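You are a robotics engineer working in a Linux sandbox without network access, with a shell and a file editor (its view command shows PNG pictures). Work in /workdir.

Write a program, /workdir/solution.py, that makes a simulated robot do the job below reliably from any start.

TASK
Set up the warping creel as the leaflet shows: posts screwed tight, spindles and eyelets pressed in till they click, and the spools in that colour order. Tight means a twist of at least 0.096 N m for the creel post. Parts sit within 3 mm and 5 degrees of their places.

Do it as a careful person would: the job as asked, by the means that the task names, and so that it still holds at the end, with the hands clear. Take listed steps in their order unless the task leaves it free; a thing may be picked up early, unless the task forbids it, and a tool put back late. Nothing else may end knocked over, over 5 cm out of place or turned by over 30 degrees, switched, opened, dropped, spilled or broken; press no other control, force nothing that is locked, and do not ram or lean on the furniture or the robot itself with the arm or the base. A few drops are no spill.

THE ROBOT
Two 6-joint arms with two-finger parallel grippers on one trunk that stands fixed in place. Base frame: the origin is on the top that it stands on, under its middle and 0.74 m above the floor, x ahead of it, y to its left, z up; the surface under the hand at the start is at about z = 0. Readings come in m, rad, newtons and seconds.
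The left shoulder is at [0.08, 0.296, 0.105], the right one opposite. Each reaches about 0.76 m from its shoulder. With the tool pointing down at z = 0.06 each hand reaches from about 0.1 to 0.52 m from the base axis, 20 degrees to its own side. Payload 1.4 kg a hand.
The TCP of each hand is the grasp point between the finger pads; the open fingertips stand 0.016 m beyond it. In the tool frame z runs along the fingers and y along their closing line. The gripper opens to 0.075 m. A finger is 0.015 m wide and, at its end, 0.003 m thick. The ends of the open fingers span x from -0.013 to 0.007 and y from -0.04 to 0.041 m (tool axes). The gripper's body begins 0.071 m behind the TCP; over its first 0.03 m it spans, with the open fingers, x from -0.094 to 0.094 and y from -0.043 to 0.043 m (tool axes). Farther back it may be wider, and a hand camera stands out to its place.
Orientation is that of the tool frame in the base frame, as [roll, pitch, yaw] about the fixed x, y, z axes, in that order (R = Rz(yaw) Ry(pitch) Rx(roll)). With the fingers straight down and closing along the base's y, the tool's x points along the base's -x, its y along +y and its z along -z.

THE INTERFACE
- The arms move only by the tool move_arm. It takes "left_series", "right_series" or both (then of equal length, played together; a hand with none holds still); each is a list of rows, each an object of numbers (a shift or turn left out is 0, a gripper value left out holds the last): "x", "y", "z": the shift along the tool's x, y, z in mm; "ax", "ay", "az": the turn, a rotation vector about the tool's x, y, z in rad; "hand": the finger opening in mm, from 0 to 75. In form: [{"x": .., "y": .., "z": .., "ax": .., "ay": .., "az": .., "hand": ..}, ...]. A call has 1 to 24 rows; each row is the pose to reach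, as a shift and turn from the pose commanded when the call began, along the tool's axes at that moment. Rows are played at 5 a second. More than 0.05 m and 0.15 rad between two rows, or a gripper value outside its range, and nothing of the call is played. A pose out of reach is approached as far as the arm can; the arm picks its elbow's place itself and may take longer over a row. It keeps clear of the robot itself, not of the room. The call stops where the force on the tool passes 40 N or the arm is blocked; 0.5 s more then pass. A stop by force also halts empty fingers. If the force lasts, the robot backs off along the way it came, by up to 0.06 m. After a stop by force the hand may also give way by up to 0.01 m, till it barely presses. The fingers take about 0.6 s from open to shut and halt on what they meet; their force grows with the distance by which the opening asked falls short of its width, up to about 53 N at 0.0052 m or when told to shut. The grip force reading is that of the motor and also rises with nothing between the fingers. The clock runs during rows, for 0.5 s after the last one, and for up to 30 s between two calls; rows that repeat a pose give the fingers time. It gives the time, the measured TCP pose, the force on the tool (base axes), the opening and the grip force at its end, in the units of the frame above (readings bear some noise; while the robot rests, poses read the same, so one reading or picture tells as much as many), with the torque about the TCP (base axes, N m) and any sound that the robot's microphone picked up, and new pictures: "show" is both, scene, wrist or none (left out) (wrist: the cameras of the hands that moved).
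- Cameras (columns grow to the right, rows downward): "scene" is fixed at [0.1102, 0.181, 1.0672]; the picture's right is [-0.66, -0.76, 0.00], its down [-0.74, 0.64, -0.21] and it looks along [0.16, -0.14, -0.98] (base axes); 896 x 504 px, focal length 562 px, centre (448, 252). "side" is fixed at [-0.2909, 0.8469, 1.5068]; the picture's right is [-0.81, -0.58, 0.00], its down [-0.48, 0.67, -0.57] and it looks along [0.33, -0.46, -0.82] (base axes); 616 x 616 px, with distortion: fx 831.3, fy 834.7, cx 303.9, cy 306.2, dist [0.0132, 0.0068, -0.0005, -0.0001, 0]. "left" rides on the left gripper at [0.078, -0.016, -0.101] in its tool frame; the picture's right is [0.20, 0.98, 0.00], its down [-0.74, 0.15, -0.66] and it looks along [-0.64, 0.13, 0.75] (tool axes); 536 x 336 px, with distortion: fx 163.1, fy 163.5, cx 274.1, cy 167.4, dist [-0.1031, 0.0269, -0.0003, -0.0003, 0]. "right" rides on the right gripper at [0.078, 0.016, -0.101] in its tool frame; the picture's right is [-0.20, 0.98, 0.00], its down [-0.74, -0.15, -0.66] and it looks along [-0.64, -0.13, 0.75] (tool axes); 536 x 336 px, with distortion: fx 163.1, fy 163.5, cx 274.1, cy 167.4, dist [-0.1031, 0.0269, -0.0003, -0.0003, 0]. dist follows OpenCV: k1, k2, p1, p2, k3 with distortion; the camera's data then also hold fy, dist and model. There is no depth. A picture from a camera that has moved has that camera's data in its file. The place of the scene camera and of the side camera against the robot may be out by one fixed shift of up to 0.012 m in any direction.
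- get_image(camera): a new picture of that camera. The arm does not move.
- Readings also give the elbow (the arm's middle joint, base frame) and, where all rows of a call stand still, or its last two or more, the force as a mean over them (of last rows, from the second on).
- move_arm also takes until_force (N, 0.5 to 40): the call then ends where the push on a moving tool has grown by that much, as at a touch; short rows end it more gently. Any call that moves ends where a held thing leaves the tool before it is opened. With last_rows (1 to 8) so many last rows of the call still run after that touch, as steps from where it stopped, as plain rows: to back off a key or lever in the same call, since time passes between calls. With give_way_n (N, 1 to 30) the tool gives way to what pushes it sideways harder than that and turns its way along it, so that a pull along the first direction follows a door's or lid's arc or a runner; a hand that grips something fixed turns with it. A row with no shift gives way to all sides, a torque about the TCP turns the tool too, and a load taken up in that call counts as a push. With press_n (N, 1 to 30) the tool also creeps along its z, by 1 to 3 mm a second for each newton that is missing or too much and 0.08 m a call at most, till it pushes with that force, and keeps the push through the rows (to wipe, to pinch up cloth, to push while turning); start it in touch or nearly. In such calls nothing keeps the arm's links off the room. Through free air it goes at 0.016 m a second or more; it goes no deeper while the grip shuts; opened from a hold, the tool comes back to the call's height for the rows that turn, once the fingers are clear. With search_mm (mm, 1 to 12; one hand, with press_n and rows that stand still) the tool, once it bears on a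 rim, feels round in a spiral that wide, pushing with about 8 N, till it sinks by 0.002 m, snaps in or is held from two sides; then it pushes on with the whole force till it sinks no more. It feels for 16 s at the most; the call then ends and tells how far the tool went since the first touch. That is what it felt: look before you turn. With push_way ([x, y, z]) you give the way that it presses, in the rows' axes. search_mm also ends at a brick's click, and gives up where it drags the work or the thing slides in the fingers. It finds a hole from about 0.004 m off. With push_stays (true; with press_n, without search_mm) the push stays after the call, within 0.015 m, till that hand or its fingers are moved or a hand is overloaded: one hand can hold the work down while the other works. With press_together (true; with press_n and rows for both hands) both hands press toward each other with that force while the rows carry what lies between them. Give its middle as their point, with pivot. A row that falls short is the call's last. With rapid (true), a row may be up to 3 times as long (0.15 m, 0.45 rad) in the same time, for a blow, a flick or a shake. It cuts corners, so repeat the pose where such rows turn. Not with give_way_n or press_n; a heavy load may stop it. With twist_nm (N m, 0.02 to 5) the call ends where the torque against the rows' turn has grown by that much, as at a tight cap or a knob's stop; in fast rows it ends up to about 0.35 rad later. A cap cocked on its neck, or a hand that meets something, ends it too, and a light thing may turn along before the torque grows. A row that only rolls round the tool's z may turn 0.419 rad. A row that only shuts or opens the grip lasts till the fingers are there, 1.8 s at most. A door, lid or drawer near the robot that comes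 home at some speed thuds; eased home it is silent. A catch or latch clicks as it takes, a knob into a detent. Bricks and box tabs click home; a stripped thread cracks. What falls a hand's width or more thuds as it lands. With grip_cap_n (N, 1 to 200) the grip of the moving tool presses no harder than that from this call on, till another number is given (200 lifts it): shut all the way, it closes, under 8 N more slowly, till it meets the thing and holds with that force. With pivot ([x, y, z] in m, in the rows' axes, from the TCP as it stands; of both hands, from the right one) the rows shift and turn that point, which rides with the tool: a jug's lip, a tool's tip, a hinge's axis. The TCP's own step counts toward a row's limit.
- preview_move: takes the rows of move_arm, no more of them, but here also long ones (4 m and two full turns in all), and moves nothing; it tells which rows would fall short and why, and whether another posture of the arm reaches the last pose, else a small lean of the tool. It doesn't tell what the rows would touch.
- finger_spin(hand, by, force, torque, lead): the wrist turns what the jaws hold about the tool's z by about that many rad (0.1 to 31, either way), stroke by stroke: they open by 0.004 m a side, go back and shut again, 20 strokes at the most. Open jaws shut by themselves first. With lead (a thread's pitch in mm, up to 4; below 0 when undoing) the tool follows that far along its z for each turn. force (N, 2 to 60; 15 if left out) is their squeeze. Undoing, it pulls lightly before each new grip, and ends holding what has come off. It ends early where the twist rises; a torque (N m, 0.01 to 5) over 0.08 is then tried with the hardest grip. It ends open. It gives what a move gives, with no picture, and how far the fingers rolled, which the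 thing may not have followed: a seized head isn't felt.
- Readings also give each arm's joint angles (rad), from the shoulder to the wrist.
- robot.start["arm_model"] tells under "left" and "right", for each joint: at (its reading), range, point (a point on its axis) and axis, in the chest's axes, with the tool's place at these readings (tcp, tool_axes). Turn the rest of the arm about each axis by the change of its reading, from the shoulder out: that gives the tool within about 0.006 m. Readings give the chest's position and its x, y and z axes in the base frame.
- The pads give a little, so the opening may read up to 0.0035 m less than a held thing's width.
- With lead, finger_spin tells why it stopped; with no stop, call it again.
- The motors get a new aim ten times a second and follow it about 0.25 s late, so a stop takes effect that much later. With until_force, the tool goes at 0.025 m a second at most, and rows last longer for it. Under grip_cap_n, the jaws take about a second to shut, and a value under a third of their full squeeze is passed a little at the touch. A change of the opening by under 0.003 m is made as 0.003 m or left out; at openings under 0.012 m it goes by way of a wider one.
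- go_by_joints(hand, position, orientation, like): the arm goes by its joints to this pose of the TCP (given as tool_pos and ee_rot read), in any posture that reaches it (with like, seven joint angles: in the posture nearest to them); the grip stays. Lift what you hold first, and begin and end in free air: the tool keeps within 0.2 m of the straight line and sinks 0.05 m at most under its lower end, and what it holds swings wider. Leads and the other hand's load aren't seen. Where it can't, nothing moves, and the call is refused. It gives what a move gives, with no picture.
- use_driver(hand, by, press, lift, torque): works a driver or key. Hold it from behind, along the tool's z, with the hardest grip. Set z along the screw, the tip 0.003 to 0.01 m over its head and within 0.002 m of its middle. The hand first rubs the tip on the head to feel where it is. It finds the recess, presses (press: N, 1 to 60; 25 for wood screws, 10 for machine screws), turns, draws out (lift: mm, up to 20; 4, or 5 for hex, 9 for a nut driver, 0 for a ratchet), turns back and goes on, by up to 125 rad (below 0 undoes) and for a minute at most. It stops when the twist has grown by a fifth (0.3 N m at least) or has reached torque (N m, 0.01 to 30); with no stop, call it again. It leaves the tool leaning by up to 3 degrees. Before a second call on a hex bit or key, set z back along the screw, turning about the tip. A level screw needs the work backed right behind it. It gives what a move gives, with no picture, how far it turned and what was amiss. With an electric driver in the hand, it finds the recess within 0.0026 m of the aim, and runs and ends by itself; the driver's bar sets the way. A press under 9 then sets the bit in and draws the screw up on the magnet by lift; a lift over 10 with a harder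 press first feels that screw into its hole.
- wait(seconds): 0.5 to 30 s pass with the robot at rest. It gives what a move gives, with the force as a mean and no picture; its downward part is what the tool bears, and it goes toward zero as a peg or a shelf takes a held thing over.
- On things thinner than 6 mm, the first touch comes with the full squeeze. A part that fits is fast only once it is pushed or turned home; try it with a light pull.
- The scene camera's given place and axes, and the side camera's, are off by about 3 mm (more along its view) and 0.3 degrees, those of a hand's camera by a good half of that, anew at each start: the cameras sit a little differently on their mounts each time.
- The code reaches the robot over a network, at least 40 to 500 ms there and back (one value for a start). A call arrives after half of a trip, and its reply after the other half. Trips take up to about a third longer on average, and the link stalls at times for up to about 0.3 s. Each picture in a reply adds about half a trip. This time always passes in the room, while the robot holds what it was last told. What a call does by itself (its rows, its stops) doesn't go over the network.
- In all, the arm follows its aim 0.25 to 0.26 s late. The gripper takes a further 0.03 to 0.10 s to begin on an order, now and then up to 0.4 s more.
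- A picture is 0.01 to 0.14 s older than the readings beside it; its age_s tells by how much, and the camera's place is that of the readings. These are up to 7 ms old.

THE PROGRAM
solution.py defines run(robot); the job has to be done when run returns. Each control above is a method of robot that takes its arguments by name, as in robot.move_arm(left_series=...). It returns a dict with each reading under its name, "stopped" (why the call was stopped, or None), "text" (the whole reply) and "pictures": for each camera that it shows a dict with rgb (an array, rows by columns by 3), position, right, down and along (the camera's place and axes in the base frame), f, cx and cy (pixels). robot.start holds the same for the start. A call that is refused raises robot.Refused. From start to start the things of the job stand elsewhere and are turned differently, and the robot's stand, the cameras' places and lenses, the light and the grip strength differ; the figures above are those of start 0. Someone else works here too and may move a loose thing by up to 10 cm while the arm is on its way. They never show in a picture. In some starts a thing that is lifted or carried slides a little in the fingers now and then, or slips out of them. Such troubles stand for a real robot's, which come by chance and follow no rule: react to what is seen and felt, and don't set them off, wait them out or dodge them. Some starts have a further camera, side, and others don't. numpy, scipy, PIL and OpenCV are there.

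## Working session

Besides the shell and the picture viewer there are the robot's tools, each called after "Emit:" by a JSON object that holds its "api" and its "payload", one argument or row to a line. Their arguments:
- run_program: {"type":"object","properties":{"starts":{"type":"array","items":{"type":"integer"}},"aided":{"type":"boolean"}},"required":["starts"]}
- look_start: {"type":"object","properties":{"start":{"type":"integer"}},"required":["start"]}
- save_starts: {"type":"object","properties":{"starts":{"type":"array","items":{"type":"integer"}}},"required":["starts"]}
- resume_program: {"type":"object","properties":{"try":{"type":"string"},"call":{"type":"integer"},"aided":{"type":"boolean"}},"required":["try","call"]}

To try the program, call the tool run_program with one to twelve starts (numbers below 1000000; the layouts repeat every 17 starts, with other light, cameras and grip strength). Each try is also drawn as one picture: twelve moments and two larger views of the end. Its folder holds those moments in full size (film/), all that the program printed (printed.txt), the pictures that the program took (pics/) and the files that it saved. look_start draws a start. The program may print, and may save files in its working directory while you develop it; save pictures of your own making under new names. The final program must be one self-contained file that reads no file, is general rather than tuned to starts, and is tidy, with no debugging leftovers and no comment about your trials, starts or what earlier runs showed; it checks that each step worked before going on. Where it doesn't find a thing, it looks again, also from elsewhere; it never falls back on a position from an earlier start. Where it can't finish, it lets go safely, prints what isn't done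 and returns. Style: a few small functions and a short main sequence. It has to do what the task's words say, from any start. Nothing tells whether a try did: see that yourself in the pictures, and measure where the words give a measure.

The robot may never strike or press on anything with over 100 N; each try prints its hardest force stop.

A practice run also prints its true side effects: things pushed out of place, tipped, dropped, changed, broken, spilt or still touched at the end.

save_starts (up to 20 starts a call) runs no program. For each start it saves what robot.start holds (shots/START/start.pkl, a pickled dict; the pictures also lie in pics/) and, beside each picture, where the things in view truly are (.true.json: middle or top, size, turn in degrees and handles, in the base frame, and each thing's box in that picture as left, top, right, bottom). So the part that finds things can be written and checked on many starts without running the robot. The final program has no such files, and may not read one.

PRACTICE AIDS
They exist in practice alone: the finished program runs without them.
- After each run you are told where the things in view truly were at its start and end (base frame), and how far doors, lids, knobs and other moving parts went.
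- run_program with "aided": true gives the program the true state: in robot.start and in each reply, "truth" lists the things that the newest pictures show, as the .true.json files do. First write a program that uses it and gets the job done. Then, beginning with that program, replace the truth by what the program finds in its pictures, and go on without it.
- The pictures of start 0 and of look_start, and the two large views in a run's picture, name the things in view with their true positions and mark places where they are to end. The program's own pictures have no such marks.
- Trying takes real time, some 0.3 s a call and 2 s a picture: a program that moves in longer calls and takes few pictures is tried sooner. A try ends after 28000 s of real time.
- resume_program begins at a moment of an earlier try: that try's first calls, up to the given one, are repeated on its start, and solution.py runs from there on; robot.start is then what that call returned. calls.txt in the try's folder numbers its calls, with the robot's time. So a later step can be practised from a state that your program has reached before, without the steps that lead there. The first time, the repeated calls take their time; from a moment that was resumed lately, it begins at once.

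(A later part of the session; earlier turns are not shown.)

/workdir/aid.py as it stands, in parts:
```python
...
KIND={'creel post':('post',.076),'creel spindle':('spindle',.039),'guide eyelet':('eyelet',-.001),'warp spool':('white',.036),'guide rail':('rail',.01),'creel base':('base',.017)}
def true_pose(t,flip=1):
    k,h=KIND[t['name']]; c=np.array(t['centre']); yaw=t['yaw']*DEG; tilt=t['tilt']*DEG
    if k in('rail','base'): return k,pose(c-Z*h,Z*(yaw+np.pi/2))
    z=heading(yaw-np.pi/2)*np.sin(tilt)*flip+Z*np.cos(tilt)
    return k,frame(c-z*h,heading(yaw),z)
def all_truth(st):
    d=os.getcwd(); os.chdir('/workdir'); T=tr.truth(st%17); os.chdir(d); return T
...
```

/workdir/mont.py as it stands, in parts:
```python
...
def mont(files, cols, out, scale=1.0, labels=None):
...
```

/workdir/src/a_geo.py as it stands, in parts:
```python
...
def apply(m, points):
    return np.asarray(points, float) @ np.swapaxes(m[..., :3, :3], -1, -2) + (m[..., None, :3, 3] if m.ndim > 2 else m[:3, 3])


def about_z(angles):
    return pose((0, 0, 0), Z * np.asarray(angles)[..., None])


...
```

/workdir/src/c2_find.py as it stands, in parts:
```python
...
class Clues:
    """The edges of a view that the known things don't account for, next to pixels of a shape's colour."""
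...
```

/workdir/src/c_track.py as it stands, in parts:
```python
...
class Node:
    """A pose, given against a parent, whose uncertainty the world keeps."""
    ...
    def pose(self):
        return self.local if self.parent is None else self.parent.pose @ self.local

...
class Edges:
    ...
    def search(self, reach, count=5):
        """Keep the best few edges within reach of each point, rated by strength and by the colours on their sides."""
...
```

```bash
cd /workdir && cat aid.py ds.py d4.py d5.py solution.py
```

```text
"""dev only: world from truth"""
import sys,pickle,os,time; sys.path[:0]=['/workdir','/workdir/src']
from g_skill import *
import dev,tr
np.set_printoptions(precision=2,suppress=True,linewidth=170)
U=spread(*[1]*6)
def extra(r): return [l[:200] for l in r['text'].split('\n') if not l.startswith(('t:','left_','right_','chest','left joints','right joints','stops so far'))]
def toolR(yaw,tilt,roll=0): return pose((0,0,0),Z*yaw*DEG)@pose((0,0,0),-Y*tilt*DEG)@DOWN@pose((0,0,0),Z*roll*DEG)
KIND={'creel post':('post',.076),'creel spindle':('spindle',.039),'guide eyelet':('eyelet',-.001),'warp spool':('white',.036),'guide rail':('rail',.01),'creel base':('base',.017)}
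def true_pose(t,flip=1):
    k,h=KIND[t['name']]; c=np.array(t['centre']); yaw=t['yaw']*DEG; tilt=t['tilt']*DEG
    if k in('rail','base'): return k,pose(c-Z*h,Z*(yaw+np.pi/2))
    z=heading(yaw-np.pi/2)*np.sin(tilt)*flip+Z*np.cos(tilt)
    return k,frame(c-z*h,heading(yaw),z)
def all_truth(st):
    d=os.getcwd(); os.chdir('/workdir'); T=tr.truth(st%17); os.chdir(d); return T
def which(start):
    for s in dev.BASES:
        if np.allclose(dev.load(s)['pictures']['scene']['position'],start['pictures']['scene']['position'],atol=1e-4): return s
from vis import overlay,mont
class Rec:
    def __init__(s,robot): s.real=robot; s.start=robot.start; s.n=0
    def __getstate__(s): return dict(n=s.n,start=None)
    def __getattr__(s,k):
        if k.startswith('__') or k=='real': raise AttributeError(k)
        f=getattr(s.real,k)
        def g(**kw):
            s.n+=1; r=f(**kw); e=[l for l in extra(r) if l.strip()] if k!='get_image' else []
            if e: print('   [call %d]'%s.n,e,flush=True)
            return r
        return g
def restore(robot,path):
    L=pickle.load(open(path,'rb')); L.robot.real=robot; L.LOG=[]
    for t in L.w.things: t.shape=SHAPES[t.kind]
    return L
class Lab:
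    def save(s,name):
        log,s.LOG=s.LOG,[]; pickle.dump(s,open(name+'.pkl','wb')); s.LOG=log; print('SAVED',name,'call',s.robot.n)
    def take(s,thing,g,force=None):
        a=g.arm; grip=GRIPS[thing.kind]; op=grip.width+grip.spare
        assert travel(a,a.posture(stand_off(a,thing.pose@g.pick,op)),op); s.look(a,more=[thing],tag='pre')
        a.play(a.line(thing.pose@g.pick,8*MM)); a.settle(a.posture(thing.pose@g.pick),.8*MM,2); s.say(a,'at')
        a.call([a.aim]*6,0,grip_cap_n=force or grip.force); s.say(a,'shut')
        thing.place(thing.pose,spread(1,.6,1,.7,2,.7),a.hand,a.hand.pose); a.held=thing
        a.play(a.line(pose(Z*min(grip.rise,.025))@a.hand.pose,5*MM)); s.look(a,more=[thing],tag='held'); print('  in hand',twist(inv(g.pick)@inv(thing.local))/U)
    def release(s,a,parent=None):
        thing=a.held; grip=GRIPS[thing.kind]; op=grip.width+.7*grip.spare
        a.call([a.aim]*3,op); a.held=None; thing.place(thing.pose,spread(1,1,1,1.5,1.5,0),parent); s.look(a,more=[thing],tag='released')
        a.play(a.line(stand_off(a,a.hand.pose,op)))
    def __init__(s,robot,st):
        robot=s.robot=Rec(robot); w=s.w=World(); s.arms={k:Arm(w,robot,k) for k in('left','right')}; s.n=0; s.LOG=[]
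        b=np.r_[dev.BASES[st%17],0]; s.b=b; s.T={}; s.st=st
        def add(k,m,sig): n=Node(w,m,spread(*sig),kind=k); s.T.setdefault(k,[]).append(n); return n
        add('base',pose(b),(1,1,0,0,0,.2)); add('spindle board',pose(b+[.02,.31,0]),(2,2,0,0,0,.5)); add('spool board',pose(b+[0,-.31,0]),(9,9,0,0,0,3))
        add('leaflet',pose(b+[.215,0,0],Y*.52),[0]*6); add('mast',pose(),[0]*6)
        for y in(.3,-.3): add('foot',pose([.06,y,0]),[0]*6)
        for t in all_truth(st):
            if t['name'] in KIND and t['name']!='creel base':
                k,m=true_pose(t); add(k,m,(.6,.6,.6,.3,.3,.3))
        s.base=s.T['base'][0]
    def say(s,a,tag):
        r=a.reply; print(tag,'t',r['t'],'tcp',a.hand.pose[:3,3]*1000,'F',a.force,'T',r[a.side+'_wrist_torque'],'open %.1f grip %.1f'%(a.opening*1000,r[a.side+'_grasp_force']),extra(r),flush=True)
    def truth(s,name,near):
        T=[t for t in s.last.get('truth',[]) if t['name']==name]
        if T: t=min(T,key=lambda t:norm(np.array(t['centre'])-near)); return t['centre'],t['yaw'],t['tilt']
    def look(s,a,kinds=('base','spindle board','rail','post'),widths=(3,1.5,.7),more=(),tag=''):
        r=s.last=s.robot.get_image(camera=a.side); p=r['pictures'][a.side]
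        v=View(p,a.camera); v.hide(np.c_[a.balls(a.q)][:100])
        th=[t for t in s.w.things if t.kind in kinds or t in more]; before=a.hand.pose
        s.w.cov=s.w.fit(v,th,widths)
        E=Edges(s.w,v,th); E.search(3); m,t=E.match(np.zeros(len(E.pixels)),1.)
        s.n+=1; print('  look',s.n,tag,twist(inv(before)@a.hand.pose)/U,'trust %.2f'%t.mean())
        cv2.imwrite('o%02d.png'%s.n,overlay(v,s.w,2))
        s.LOG.append(dict(n=s.n,p=p,cam=v.pose,hand=a.hand.pose,opening=a.opening,side=a.side,things=[(t.kind,t.pose,t is a.held) for t in s.w.things],truth=r.get('truth')))
        pickle.dump(s.LOG,open('log.pkl','wb'))
        return v
    def rise(s,a):
        q=a.q.copy(); m=a.hand.pose
        for up,tilt in((.04,0),(.08,12),(.12,25)):
            q=a.posture(pose(m[:3,3]+Z*up)@pose((0,0,0),-np.cross(Z,heading(a.q[0]))*tilt*DEG)@pose(-m[:3,3])@m)
            if joint_room(q)>0: a.play(a.sweep(a.q,q),rest=0)
    def calibrate(s,a,n=4):
        s.rise(a)
        for i,dy in enumerate((.05,-.05,.15,0)[:n]):
            Q=viewpoints(a,s.b+[0,dy if a.side=='left' else -dy-.1,.03],.26,.6,i)
            Q=Q[(Q[:,5]>0)==(i%2==0)] if len(Q[(Q[:,5]>0)==(i%2==0)]) else Q
            assert travel(a,Q[0]); s.views=getattr(s,"views",[])+[s.look(a,widths=(10,6,3,1.5,.7) if i<2 else (5,3,1.5,.7))]
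        print(a.error[:6]/U,a.error[6:].reshape(3,6)/DEG)
    def options(s,a,at,grasps,opening,ignore,load=None,lift=(0,.03),turns=np.arange(0,360,10)*DEG):
        out=[]
        for G in grasps:
            M=at@pose((0,0,0),Z*turns[:,None])@G
            Q=np.array([a.posture(pose(Z*u)@M) for u in lift]); ok=usable(Q).all(0); c=np.full(len(M),-1.)
            if ok.any(): c[ok]=np.min([clearance(a,q[ok],opening,ignore) for q in Q],0)
            out.append((c,joint_room(Q).min(0),M))
        return [np.array(x) for x in zip(*out)]
def resync(a):
    r=a.reply; m=a.reading(r)
    a.read(a.robot.go_by_joints(hand=a.side,position=m[:3,3].tolist(),orientation=r[a.side+'_ee_rot'],like=r[a.side+'_joint angles'])); a.aim=m
def tru(a,name,near):
    T=[t for t in a.reply.get('truth',[]) if t['name']==name]
    if T: t=min(T,key=lambda t:norm(np.array(t['centre'])-near)); return (np.array(t['centre'])-near)*1000,t['tilt']
def trials(L,a,thing,g,goal,entry,name,h,offs,mode):
    tgt=lambda up,d=(0,0):goal()@pose([d[0]*MM,d[1]*MM,up])@g.put@inv(g.pick)@inv(thing.local)
    def rel(): return (twist(inv(goal())@thing.pose@g.pick@inv(g.put))/U)[:5]
    c=L.b+(inv(L.base.pose)@goal())[:3,3]+Z*h
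    for d in offs:
        a.play(a.line(tgt(entry+.007,d))); L.look(a,more=[thing]); a.play(a.line(tgt(entry+.002,d))); a.settle(a.posture(tgt(entry+.002,d)),.4*MM,2)
        print('OFF',d,'rel',rel(),tru(a,name,c))
        if mode=='search':
            a.call([a.aim]*2,press_n=8,search_mm=5,push_way=(-Z@a.hand.pose[:3,:3]).tolist())
        else:
            a.play(a.line(tgt(entry-.007,d),1.5*MM),rest=2)
        print('   ->',a.reply['t'],'rel',rel(),tru(a,name,c),'F',a.force,extra(a.reply))
        up=entry+.007-rel()[2]*MM+(.008 if mode=='search' else .001)
        a.call([pose(Z*up*k/4)@a.aim for k in(1,2,3,4,4)]); resync(a)
        L.w.forget(thing,1,spread(1,1,1,1,1,0))
import g_skill
_look=g_skill.look
class Cap: n=0; LOG=[]
def look(arm,widths=(3,1.5,.7)):
    before=arm.hand.pose; v=_look(arm,widths); Cap.n+=1; w=arm.world
    print('  look',Cap.n,'call',arm.robot.n,twist(inv(before)@arm.hand.pose)/U)
    cv2.imwrite('o%03d.png'%Cap.n,overlay(v,w,2,[t for t in w.things if t.shape.colour!=COLOUR['unknown']]))
    return v
g_skill.look=look
def flips(L,views):
    from dims import trust
    T=[t for t in all_truth(L.st) if t['name'] in KIND and t['name']!='creel base']
    for t,n in zip(T,L.w.things[7:]):
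        if n.kind in('spindle','eyelet') and t['tilt']>10:
            sc=[]
            for f in(1,-1): n.local=true_pose(t,f)[1]; sc.append(sum(trust(L.w,v,[n])[0] for v in views))
            n.local=true_pose(t,1 if sc[0]>sc[1] else -1)[1]
        if n.kind=='white':
            sc={}
            for c in('blue','white','red','yellow'): n.shape=SHAPES[c]; sc[c]=sum(trust(L.w,v,[n])[0] for v in views)
            n.kind=max(sc,key=sc.get); n.shape=SHAPES[n.kind]
import sys; sys.path[:0]=['/workdir']
from aid import *
def data(n): return pickle.load(open(f'/workdir/data/{n}.pkl','rb'))
if __name__=='__main__':
    D=data(int(sys.argv[1])); P=[(e[0]+e[1],e[2]['rgb'][...,::-1].copy()) for e in D['ev'] if e[0] in('high','close')]
    P=P[:4]+P[5:]
    mont([p for _,p in P][:12],3,'v/m.png',1.15,[l for l,_ in P])
def truth_world(n):
    D=data(n)
    class R: start=D['start']
    L=Lab(R,n); w=L.w; V=[]
    for e in D['ev']:
        if e[0]=='read': L.arms[e[1]].aim=e[2]; L.arms[e[1]].read(e[3]); continue
        cam=L.arms[e[1]].camera if e[1]!='scene' else Node(w,picture_pose(e[2]),spread(7,7,7,.3,.3,.3))
        v=View(e[2],cam); v.tag=e[0]; v.truth=e[3]
        for a in L.arms.values(): v.hide(np.c_[a.balls(a.q)])
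        w.fit(v,[t for t in w.things if t.kind in('base','spindle board','spool board','rail','post')]); V.append(v)
    return L,V
from ds import *
import c2_find
class Spot:
    def __init__(s,p,m): s.p=p; s.l=inv(p.pose)@m
    pose=property(lambda s:s.p.pose@s.l)
ERR=[]
def build(n):
    D=data(n); w=World()
    class R: start=D['start']
    arms={k:Arm(w,R,k) for k in('left','right')}; T={}; V=[]
    def view(p,cam):
        v=View(p,cam)
        for a in arms.values(): v.hide(np.c_[a.balls(a.q)])
        return v
    p=R.start['pictures']['scene']; scene=Node(w,picture_pose(p),spread(7,7,7,.3,.3,.3)); v=view(p,scene)
    for kind in('base','spindle board','spool board'):
        P,S=search(w,[v],kind); T[kind]=Node(w,P[0],spread(30,30,0,0,0,5),kind=kind)
    w.fit(v,w.seen)
    def tr(v):
        E=Edges(w,v,w.seen); E.search(3); m,t=E.match(np.zeros(len(E.pixels)),1.); return '%.2f'%((t*E.share).sum()/(E.share.sum()+1e-9))
    out=[tr(v)]; v.camera=Spot(T['base'],v.pose); v.tag='start'; V.append(v)
    for e in D['ev']:
        if e[0]=='read': arms[e[1]].aim=e[2]; arms[e[1]].read(e[3]); continue
        v=view(e[2],arms[e[1]].camera if e[1]!='scene' else scene); v.tag=e[0]; v.truth=e[3]
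        w.fit(v,w.seen); out.append(tr(v)+('' if v.fitted else '!'))
        v.camera=Spot(T['base'],v.pose); V.append(v)
    for v in V: v.follow()
    print(n,' '.join(out),(T['base'].pose[:2,3]-dev.BASES[n])*1000)
    ERR.append([a.error for a in arms.values()])
    return w,T,V
if __name__=='__main__':
    for n in map(int,sys.argv[1:]):
        w,T,V=build(n)
        for a in w.nodes:
            if isinstance(a,Arm): a.robot=None
        for v in V: v.camera=None
        pickle.dump((w,T,V),open('data/w%d.pkl'%n,'wb'))
    E=np.array(ERR)/np.r_[U,[DEG]*18]
    for k in(0,1): print(E[:,k].mean(0)); print(E[:,k].std(0))
from ds import *
n=int(sys.argv[1]); w,T,V=pickle.load(open('data/w%d.pkl'%n,'rb'))
for t in w.things: t.shape=SHAPES[t.kind]
I=list(map(int,sys.argv[2:])); mont([overlay(V[i],w,1) for i in I],3,'v/m.png',1.1,[str(i) for i in I])
import sys; sys.path[:0]=['/workdir']
from aid import *
SHAPES['unseen']=Shape('unknown').box((.2,-1,0),(1,1.2,.195),seen=False).box((.5,-1,0),(1,1.2,.3),seen=False).box((.58,-1,0),(1,1.2,1),seen=False)
def layout(start):
    T=start['truth']
    best=lambda s:sum(any(t['name']==u['name'] and 'centre' in u and norm(np.subtract(t['centre'],u['centre']))<.003 for u in all_truth(s)) for t in T if 'centre' in t)
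    return max(dev.BASES,key=best)
def run(robot):
    st=layout(robot.start); print('layout',st); EV=[]
    _read=Arm.read
    def read(s,r): EV.append(('read',s.side,s.aim,{k:v for k,v in r.items() if k not in('pictures','truth','arm_model')})); _read(s,r)
    L=Lab(robot,st); Arm.read=read; w=L.w; robot=L.robot
    def shot(a,tag,widths):
        r=robot.get_image(camera=a.side); EV.append((tag,a.side,r['pictures'][a.side],r.get('truth')))
        v=View(r['pictures'][a.side],a.camera)
        for e in L.arms.values(): v.hide(np.c_[e.balls(e.q)])
        w.cov=w.fit(v,[t for t in w.things if t.kind in('base','spindle board','spool board','rail','post')],widths)
    for a in L.arms.values():
        a.play(a.sweep(a.q,a.q-[0,.55,0,0,0,0]),rest=0)
    un=Node(w,pose(),np.zeros(6),kind='unseen')
    park=lambda a:travel(a,np.array([1 if a.side=='left' else -1,-.6,0,1.4,0,0]))
    try:
        park(L.arms['right'])
        for side,ys in(('left',(.5,.3,.05)),('right',(-.4,-.2,0))):
            a=L.arms[side]
            for i,y in enumerate(ys):
                un.local=pose(); Q=viewpoints(a,np.array([.3,y,0]),.42,.6,i); m=(Q[:,5]>0)==(i%2==0); Q=Q[m] if m.any() else Q
                if not(len(Q) and travel(a,Q[0])): print('no way',side,y); continue
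                un.local=pose(-9*Z); shot(a,'high',(10,6,3,1.5,.7))
            un.local=pose(); park(a)
        un.local=pose(-9*Z)
        r=robot.get_image(camera='scene'); EV.append(('scene','scene',r['pictures']['scene'],r.get('truth')))
        for board,ds,dist in(('spindle board',((.08,-.12),(-.08,-.12),(-.08,.14),(.08,.14)),.28),('spool board',((-.1,.07),(-.1,-.07),(.1,0)),.24)):
            c=L.T[board][0].pose[:3,3]; a=L.arms['left' if c[1]>-.05 else 'right']
            for i,d in enumerate(ds):
                for dd in(0,.04,.08):
                    Q=viewpoints(a,c+[*d,0],dist+dd,.6,i)
                    if len(Q): break
                if not(len(Q) and travel(a,Q[0])): print('no way',board,d); continue
                shot(a,'close',(3,1.5,.7))
            park(a)
    finally:
        pickle.dump(dict(st=st,start=robot.start,ev=EV),open('survey.pkl','wb'))
```

```bash
cd /workdir && cat vis.py mont.py tr.py last.sh d3.py; ls data runs
```

```text
from dev import *
from c_track import *
from mont import mont
def campose(p): 
    m=np.eye(4); m[:3,:3]=Rotation.from_matrix(np.array([p['right'],p['down'],p['along']],float).T).as_matrix(); m[:3,3]=p['position']; return m
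def overlay(view,world,k=2,things=None,crop=None,res=True):
    im=cv2.resize(view.rgb,None,fx=k,fy=k,interpolation=cv2.INTER_CUBIC)
    e=Edges(world,view,things or [t for t in world.things if len(t.shape.edges)])
    if len(e.pixels):
      e.search(3); m,t=e.match(np.zeros(len(e.pixels)),1.0)
      for p,n,mm,tt in zip(e.pixels,e.normal,m,t):
        c=tuple(np.round(((p+.5)*k-.5)*16).astype(int)); cv2.circle(im,c,int(12 if k<4 else 20),(0,255,255) if tt>0.25 else (255,0,255),-1,cv2.LINE_AA,4)
    cs,_=cv2.findContours(cv2.resize(view.mask,None,fx=k,fy=k,interpolation=0),cv2.RETR_LIST,cv2.CHAIN_APPROX_NONE); cv2.drawContours(im,cs,-1,(255,255,0),1)
    if crop is not None: im=im[int(crop[1]*k):int(crop[3]*k),int(crop[0]*k):int(crop[2]*k)]
    return im[...,::-1].copy()
import sys, cv2, numpy as np
def mont(files, cols, out, scale=1.0, labels=None):
    ims=[cv2.imread(f) if isinstance(f,str) else f for f in files]
    ims=[cv2.resize(i,None,fx=scale,fy=scale,interpolation=cv2.INTER_AREA if scale<1 else cv2.INTER_CUBIC) for i in ims]
    h=max(i.shape[0] for i in ims); w=max(i.shape[1] for i in ims)
    rows=(len(ims)+cols-1)//cols
    M=np.zeros((rows*h,cols*w,3),np.uint8)
    for k,i in enumerate(ims):
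        r,c=divmod(k,cols); M[r*h:r*h+i.shape[0],c*w:c*w+i.shape[1]]=i
        lab=labels[k] if labels else (files[k][-30:] if isinstance(files[k],str) else str(k))
        cv2.putText(M,lab,(c*w+4,r*h+14),cv2.FONT_HERSHEY_SIMPLEX,0.45,(0,255,255),1)
    cv2.imwrite(out,M)
if __name__=='__main__':
    mont(sys.argv[4:],int(sys.argv[2]),sys.argv[1],float(sys.argv[3]))
import json,glob,sys
def truth(s):
    T=[]
    for f in sorted(glob.glob(f'shots/{s}/pics/*.true.json')):
        for t in json.load(open(f))['things']:
            if not any(t['name']==u['name'] and t.get('centre')==u.get('centre') for u in T): T.append(t)
    return T
if __name__=='__main__':
  for s in sys.argv[1:]:
    print('start',s)
    for t in sorted(truth(s),key=lambda t:t['name']):
        print('  ',t['name'],t.get('centre'),t.get('size') if t['name'] not in('creel post','creel spindle','guide eyelet','warp spool','guide rail') else '',t.get('yaw'),t.get('tilt'),{k:v for k,v in t.items() if k not in('name','centre','size','yaw','tilt','box','foot_top_z')} or '')
#!/bin/bash
# print the newest run's printed.txt without look lines
cut -c1-${W:-220} $(ls -d /workdir/runs/* | tail -1)/printed.txt | grep -v '^  look'
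from ds import *
ims=[]
for n in (11,2,7):
    L,V=truth_world(n); lf=L.T['leaflet'][0]
    g=np.stack(np.meshgrid(np.arange(.23,-.23,-.0005),np.arange(.32,-.02,-.0005)),-1); P=apply(lf.pose,np.c_[np.zeros(g[...,0].size),g.reshape(-1,2)]).reshape(*g.shape[:2],3)
    sc=[(v.shows(v.project(P[::20,::20])).mean()/norm(v.pose[:3,3]-lf.pose[:3,3])**.3*(v.focal[0]/163)**.2,i) for i,v in enumerate(V)]
    for _,i in sorted(sc)[-2:]:
        v=V[i]; im=v.sample(v.rgb,v.project(P))[...,::-1].copy(); cv2.rectangle(im,(40,46),(880,640),(0,255,0),1); ims.append(im)
mont(ims,2,'v/m.png',1)
data:
0.pkl
1.pkl
10.pkl
11.pkl
12.pkl
14.pkl
15.pkl
16.pkl
2.pkl
4.pkl
5.pkl
6.pkl
7.pkl
8.pkl
9.pkl
w0.pkl
w1.pkl
w10.pkl
w11.pkl
w12.pkl
w14.pkl
w15.pkl
w16.pkl
w2.pkl
w4.pkl
w5.pkl
w6.pkl
w7.pkl
w8.pkl
w9.pkl

runs:
002_start2
003_start2
004_start13
004_start6
005_start6
006_start13
007_start13
008_start13
009_start13
010_start13
011_start13
012_start13
013_start13
014_start13
015_start17
015_start18
015_start19
015_start21
016_start22
016_start23
016_start24
016_start25
016_start26
016_start27
016_start28
016_start29
016_start31
016_start32
016_start33
```

View /workdir/start0/pics/000_scene.png

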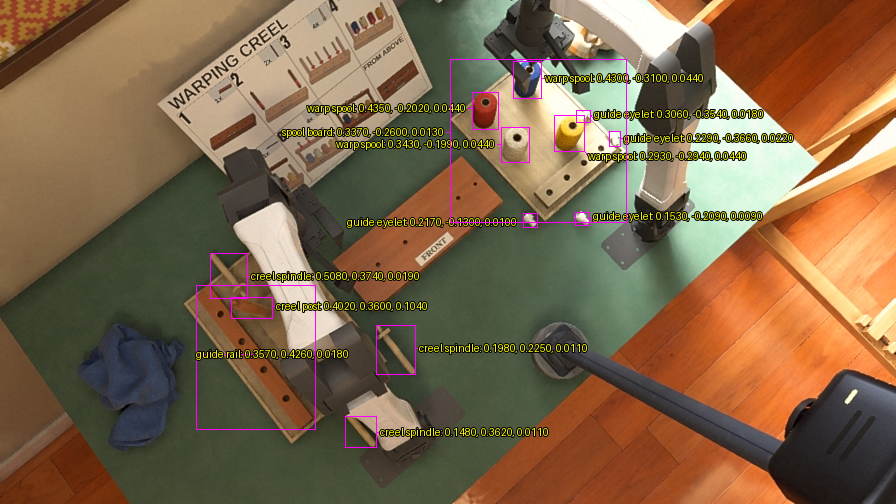

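```bash
cd /workdir && cat > d6.py <<'E'
from ds import *
import time
def load(n):
    w,T,V=pickle.load(open('data/w%d.pkl'%n,'rb'))
    for t in w.things: t.shape=SHAPES[t.kind]
    for v in V: v.camera=Node(w,v.pose,np.zeros(6))
    return w,T,V
def centre(kind,m):
    h={k:h for k,h in KIND.values()}['white' if kind in COLOURS else kind]
    return apply(m,Z*h)
def miss(n,w,T,kind,m,last=None):
    name={k:nm for nm,(k,h) in KIND.items()}['white' if kind in COLOURS else kind]
    b=np.r_[dev.BASES[n],0]; B=T['base'].pose
    if B[0,0]<0: B=B@about_z(np.pi)
    c=apply(inv(B),centre(kind,m))+b
    TT=[t for t in all_truth(n) if t['name']==name]
    t=min(TT,key=lambda t:norm(np.array(t['centre'])-c)); k,tm=true_pose(t)
    ax=(inv(B)@m)[:3,2 if kind!='rail' else 1]; tx=tm[:3,2 if kind!='rail' else 1]
    return norm(np.array(t['centre'])-c)*1000,np.degrees(np.arccos(min(1,abs(ax@tx)))),t['tilt']
if __name__=='__main__':
  for n in map(int,sys.argv[1:]):
    w,T,V=load(n); print('layout',n,len(V))
    for kind,cnt in(('leaflet',1),('rail',1),('post',2),*[(c,1) for c in COLOURS],('spindle',4),('eyelet',4)):
        out=[]; t0=time.time()
        P,S=search(w,V,kind); k=0
        for m,s in zip(P,S):
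            if kind!='leaflet' and any(t.kind==kind and norm(centre(kind,t.pose)-centre(kind,m))<(.015 if kind=='eyelet' else .025) for t in w.things): continue
            k+=1
            e='%.0fmm %.0fd t%.0f'%miss(n,w,T,kind,m) if kind!='leaflet' else str((m[:2,3]-T['base'].pose[:2,3])*1000)
            out.append('%s[%.0f %.2f %s]'%('' if k<=cnt else '|',s[1],s[1]/s[0],e))
            if k>cnt: break
            Node(w,m,np.zeros(6),kind=kind)
        print('  ',kind,' '.join(out),'%.1fs'%(time.time()-t0),flush=True)
E
export OMP_NUM_THREADS=1; (python3 d6.py 0 1 2 > v/a.txt & python3 d6.py 4 5 6 > v/b.txt; wait; cat v/a.txt v/b.txt)
```

```text
layout 0 15
   leaflet [193 0.55 [218.6   -9.97]] |[124 0.36 [217.62 102.01]] 4.9s
   rail [175 0.60 0mm 0d t0] |[143 0.52 66mm 0d t0] 4.7s
   post [93 0.42 0mm 0d t0] [94 0.41 0mm 0d t0] |[36 0.34 945mm 79d t0] 5.4s
   blue [96 0.55 0mm 0d t0] |[38 0.25 42mm 56d t0] 5.0s
   white [155 0.69 0mm 0d t0] |[111 0.53 0mm 0d t0] 5.1s
   red [89 0.44 0mm 0d t0] |[0 nan 283mm 84d t0] 4.8s
   yellow [62 0.45 0mm 0d t0] |[0 nan 257mm 0d t0] 4.7s
   spindle [165 0.55 1mm 3d t95] [141 0.52 3mm 15d t96] [133 0.52 2mm 11d t96] [54 0.33 1mm 23d t95] |[43 0.39 182mm 57d t95] 5.1s
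   eyelet [63 0.44 2mm 20d t74] [44 0.45 2mm 87d t90] [15 0.48 529mm 59d t90] [23 0.31 506mm 90d t90] |[20 0.31 493mm 32d t90] 4.9s
layout 1 15
   leaflet [180 0.54 [215.67  13.73]] |[110 0.34 [219.89 122.57]] 4.4s
   rail [149 0.50 1mm 0d t0] |[111 0.43 65mm 0d t0] 4.8s
   post [99 0.42 1mm 0d t0] [97 0.42 1mm 0d t0] |[56 0.33 417mm 90d t0] 4.7s
   blue [56 0.52 1mm 0d t0] |[0 nan 233mm 74d t0] 4.6s
   white [104 0.62 1mm 0d t0] |[88 0.64 0mm 0d t0] 4.6s
   red [0 nan 249mm 81d t0] |[0 nan 274mm 0d t0] 4.3s
   yellow [99 0.53 1mm 0d t0] |[0 nan 214mm 85d t0] 5.0s
   spindle [101 0.48 3mm 16d t86] [93 0.48 2mm 14d t96] [80 0.47 3mm 5d t95] [41 0.42 218mm 61d t95] |[52 0.29 2mm 26d t95] 5.3s
   eyelet [16 0.27 366mm 88d t0] [12 0.29 438mm 69d t0] [13 0.24 351mm 74d t0] [11 0.24 384mm 82d t0] |[5 0.30 416mm 60d t90] 5.2s
layout 2 15
   leaflet [156 0.47 [218.06   4.74]] |[27 0.67 [  -2.73 -743.23]] 4.8s
   rail [145 0.52 1mm 0d t0] |[116 0.49 66mm 0d t0] 4.6s
   post [81 0.48 0mm 0d t0] [82 0.43 1mm 0d t0] |[60 0.36 436mm 90d t0] 4.8s
   blue [99 0.54 0mm 0d t0] |[2 0.03 768mm 49d t0] 4.7s
   white [136 0.58 1mm 0d t0] |[121 0.65 0mm 0d t0] 4.7s
   red [0 nan 199mm 0d t0] |[2 0.08 445mm 71d t0] 4.6s
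   yellow [116 0.50 1mm 0d t0] |[9 0.22 391mm 74d t0] 4.6s
   spindle [119 0.45 2mm 25d t84] [94 0.51 1mm 26d t95] [78 0.52 4mm 6d t95] [81 0.43 3mm 21d t86] |[51 0.37 326mm 66d t95] 5.3s
   eyelet [20 0.34 329mm 63d t90] [35 0.25 271mm 41d t90] [13 0.33 346mm 25d t90] [28 0.23 258mm 78d t0] |[13 0.24 318mm 90d t90] 5.3s
layout 4 15
   leaflet [216 0.53 [207.55 -85.64]] |[132 0.34 [204.94  21.08]] 4.9s
   rail [149 0.53 1mm 0d t0] |[111 0.45 65mm 0d t0] 5.0s
   post [108 0.48 0mm 0d t0] [92 0.45 2mm 0d t0] |[30 0.35 954mm 88d t0] 5.2s
   blue [90 0.58 0mm 0d t0] |[0 nan 254mm 84d t0] 4.8s
   white [134 0.65 0mm 0d t0] |[98 0.55 1mm 0d t0] 4.8s
   red [73 0.41 1mm 0d t0] |[0 nan 218mm 0d t0] 4.7s
   yellow [38 0.41 0mm 0d t0] |[6 0.17 348mm 75d t0] 4.6s
   spindle [61 0.44 1mm 20d t86] [63 0.36 0mm 0d t0] [50 0.35 337mm 34d t93] [40 0.32 241mm 30d t93] |[27 0.36 421mm 87d t93] 5.2s
   eyelet [2 0.47 400mm 12d t90] [2 0.45 446mm 88d t90] [2 0.35 357mm 90d t90] [28 0.20 271mm 69d t90] |[14 0.20 582mm 3d t90] 4.8s
layout 5 15
   leaflet [167 0.55 [205.43 -96.25]] |[98 0.34 [206.74  13.36]] 4.3s
   rail [166 0.58 1mm 0d t0] |[132 0.48 65mm 0d t0] 4.6s
   post [86 0.40 0mm 0d t0] [74 0.33 1mm 0d t0] |[36 0.33 1030mm 89d t0] 4.9s
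   blue [74 0.52 0mm 0d t0] |[0 nan 181mm 86d t0] 4.5s
   white [84 0.57 0mm 0d t0] |[72 0.70 0mm 0d t0] 4.6s
   red [0 nan 366mm 70d t0] |[0 nan 306mm 0d t0] 4.3s
   yellow [65 0.42 0mm 0d t0] |[5 0.29 513mm 72d t0] 4.8s
   spindle [82 0.47 1mm 26d t95] [79 0.48 2mm 5d t86] [69 0.43 1mm 25d t95] [55 0.49 1mm 7d t85] |[26 0.37 459mm 40d t95] 5.2s
   eyelet [31 0.32 185mm 90d t90] [13 0.30 500mm 62d t90] [11 0.28 506mm 90d t90] [14 0.23 361mm 69d t90] |[2 0.50 341mm 80d t90] 5.2s
layout 6 15
   leaflet [158 0.52 [209.37 -49.67]] |[79 0.27 [212.94  59.81]] 4.7s
   rail [183 0.63 1mm 0d t0] |[148 0.52 66mm 0d t0] 4.7s
   post [91 0.43 1mm 0d t0] [86 0.36 1mm 0d t0] |[14 0.52 418mm 80d t0] 4.8s
   blue [88 0.48 1mm 0d t0] |[0 nan 727mm 0d t0] 5.3s
   white [75 0.72 0mm 0d t0] |[84 0.50 1mm 0d t0] 4.8s
   red [57 0.34 1mm 0d t0] |[0 0.00 508mm 33d t0] 4.7s
   yellow [82 0.42 0mm 0d t0] |[0 0.00 504mm 39d t0] 4.9s
   spindle [84 0.54 1mm 11d t95] [73 0.36 1mm 11d t86] [48 0.43 4mm 5d t86] [51 0.28 1mm 8d t95] |[23 0.43 332mm 66d t86] 5.6s
   eyelet [34 0.42 219mm 90d t90] [32 0.32 230mm 49d t90] [25 0.34 202mm 90d t90] 5.4s/workdir/d6.py:30: RuntimeWarning: invalid value encountered in scalar divide
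  out.append('%s[%.0f %.2f %s]'%('' if k<=cnt else '|',s[1],s[1]/s[0],e))
/workdir/d6.py:30: RuntimeWarning: invalid value encountered in scalar divide
  out.append('%s[%.0f %.2f %s]'%('' if k<=cnt else '|',s[1],s[1]/s[0],e))
```

```bash
cd /workdir && cat > d7.py <<'E'
from d6 import *
n=int(sys.argv[1]); kind=sys.argv[2]; w,T,V=load(n); ims=[]
for i in map(int,sys.argv[3:]):
    c=Clues(w,V[i],SHAPES[kind]); ims+= [V[i].rgb[...,::-1].copy(), np.uint8(np.dstack([c.likeness,np.minimum(norm(c.fields[.7],axis=2),1),c.table*.3])*255)]
mont(ims,2,'v/m.png',1.6)
E
export OMP_NUM_THREADS=1; python3 d7.py 1 eyelet 12 13 14
```

```text
(no output)
```

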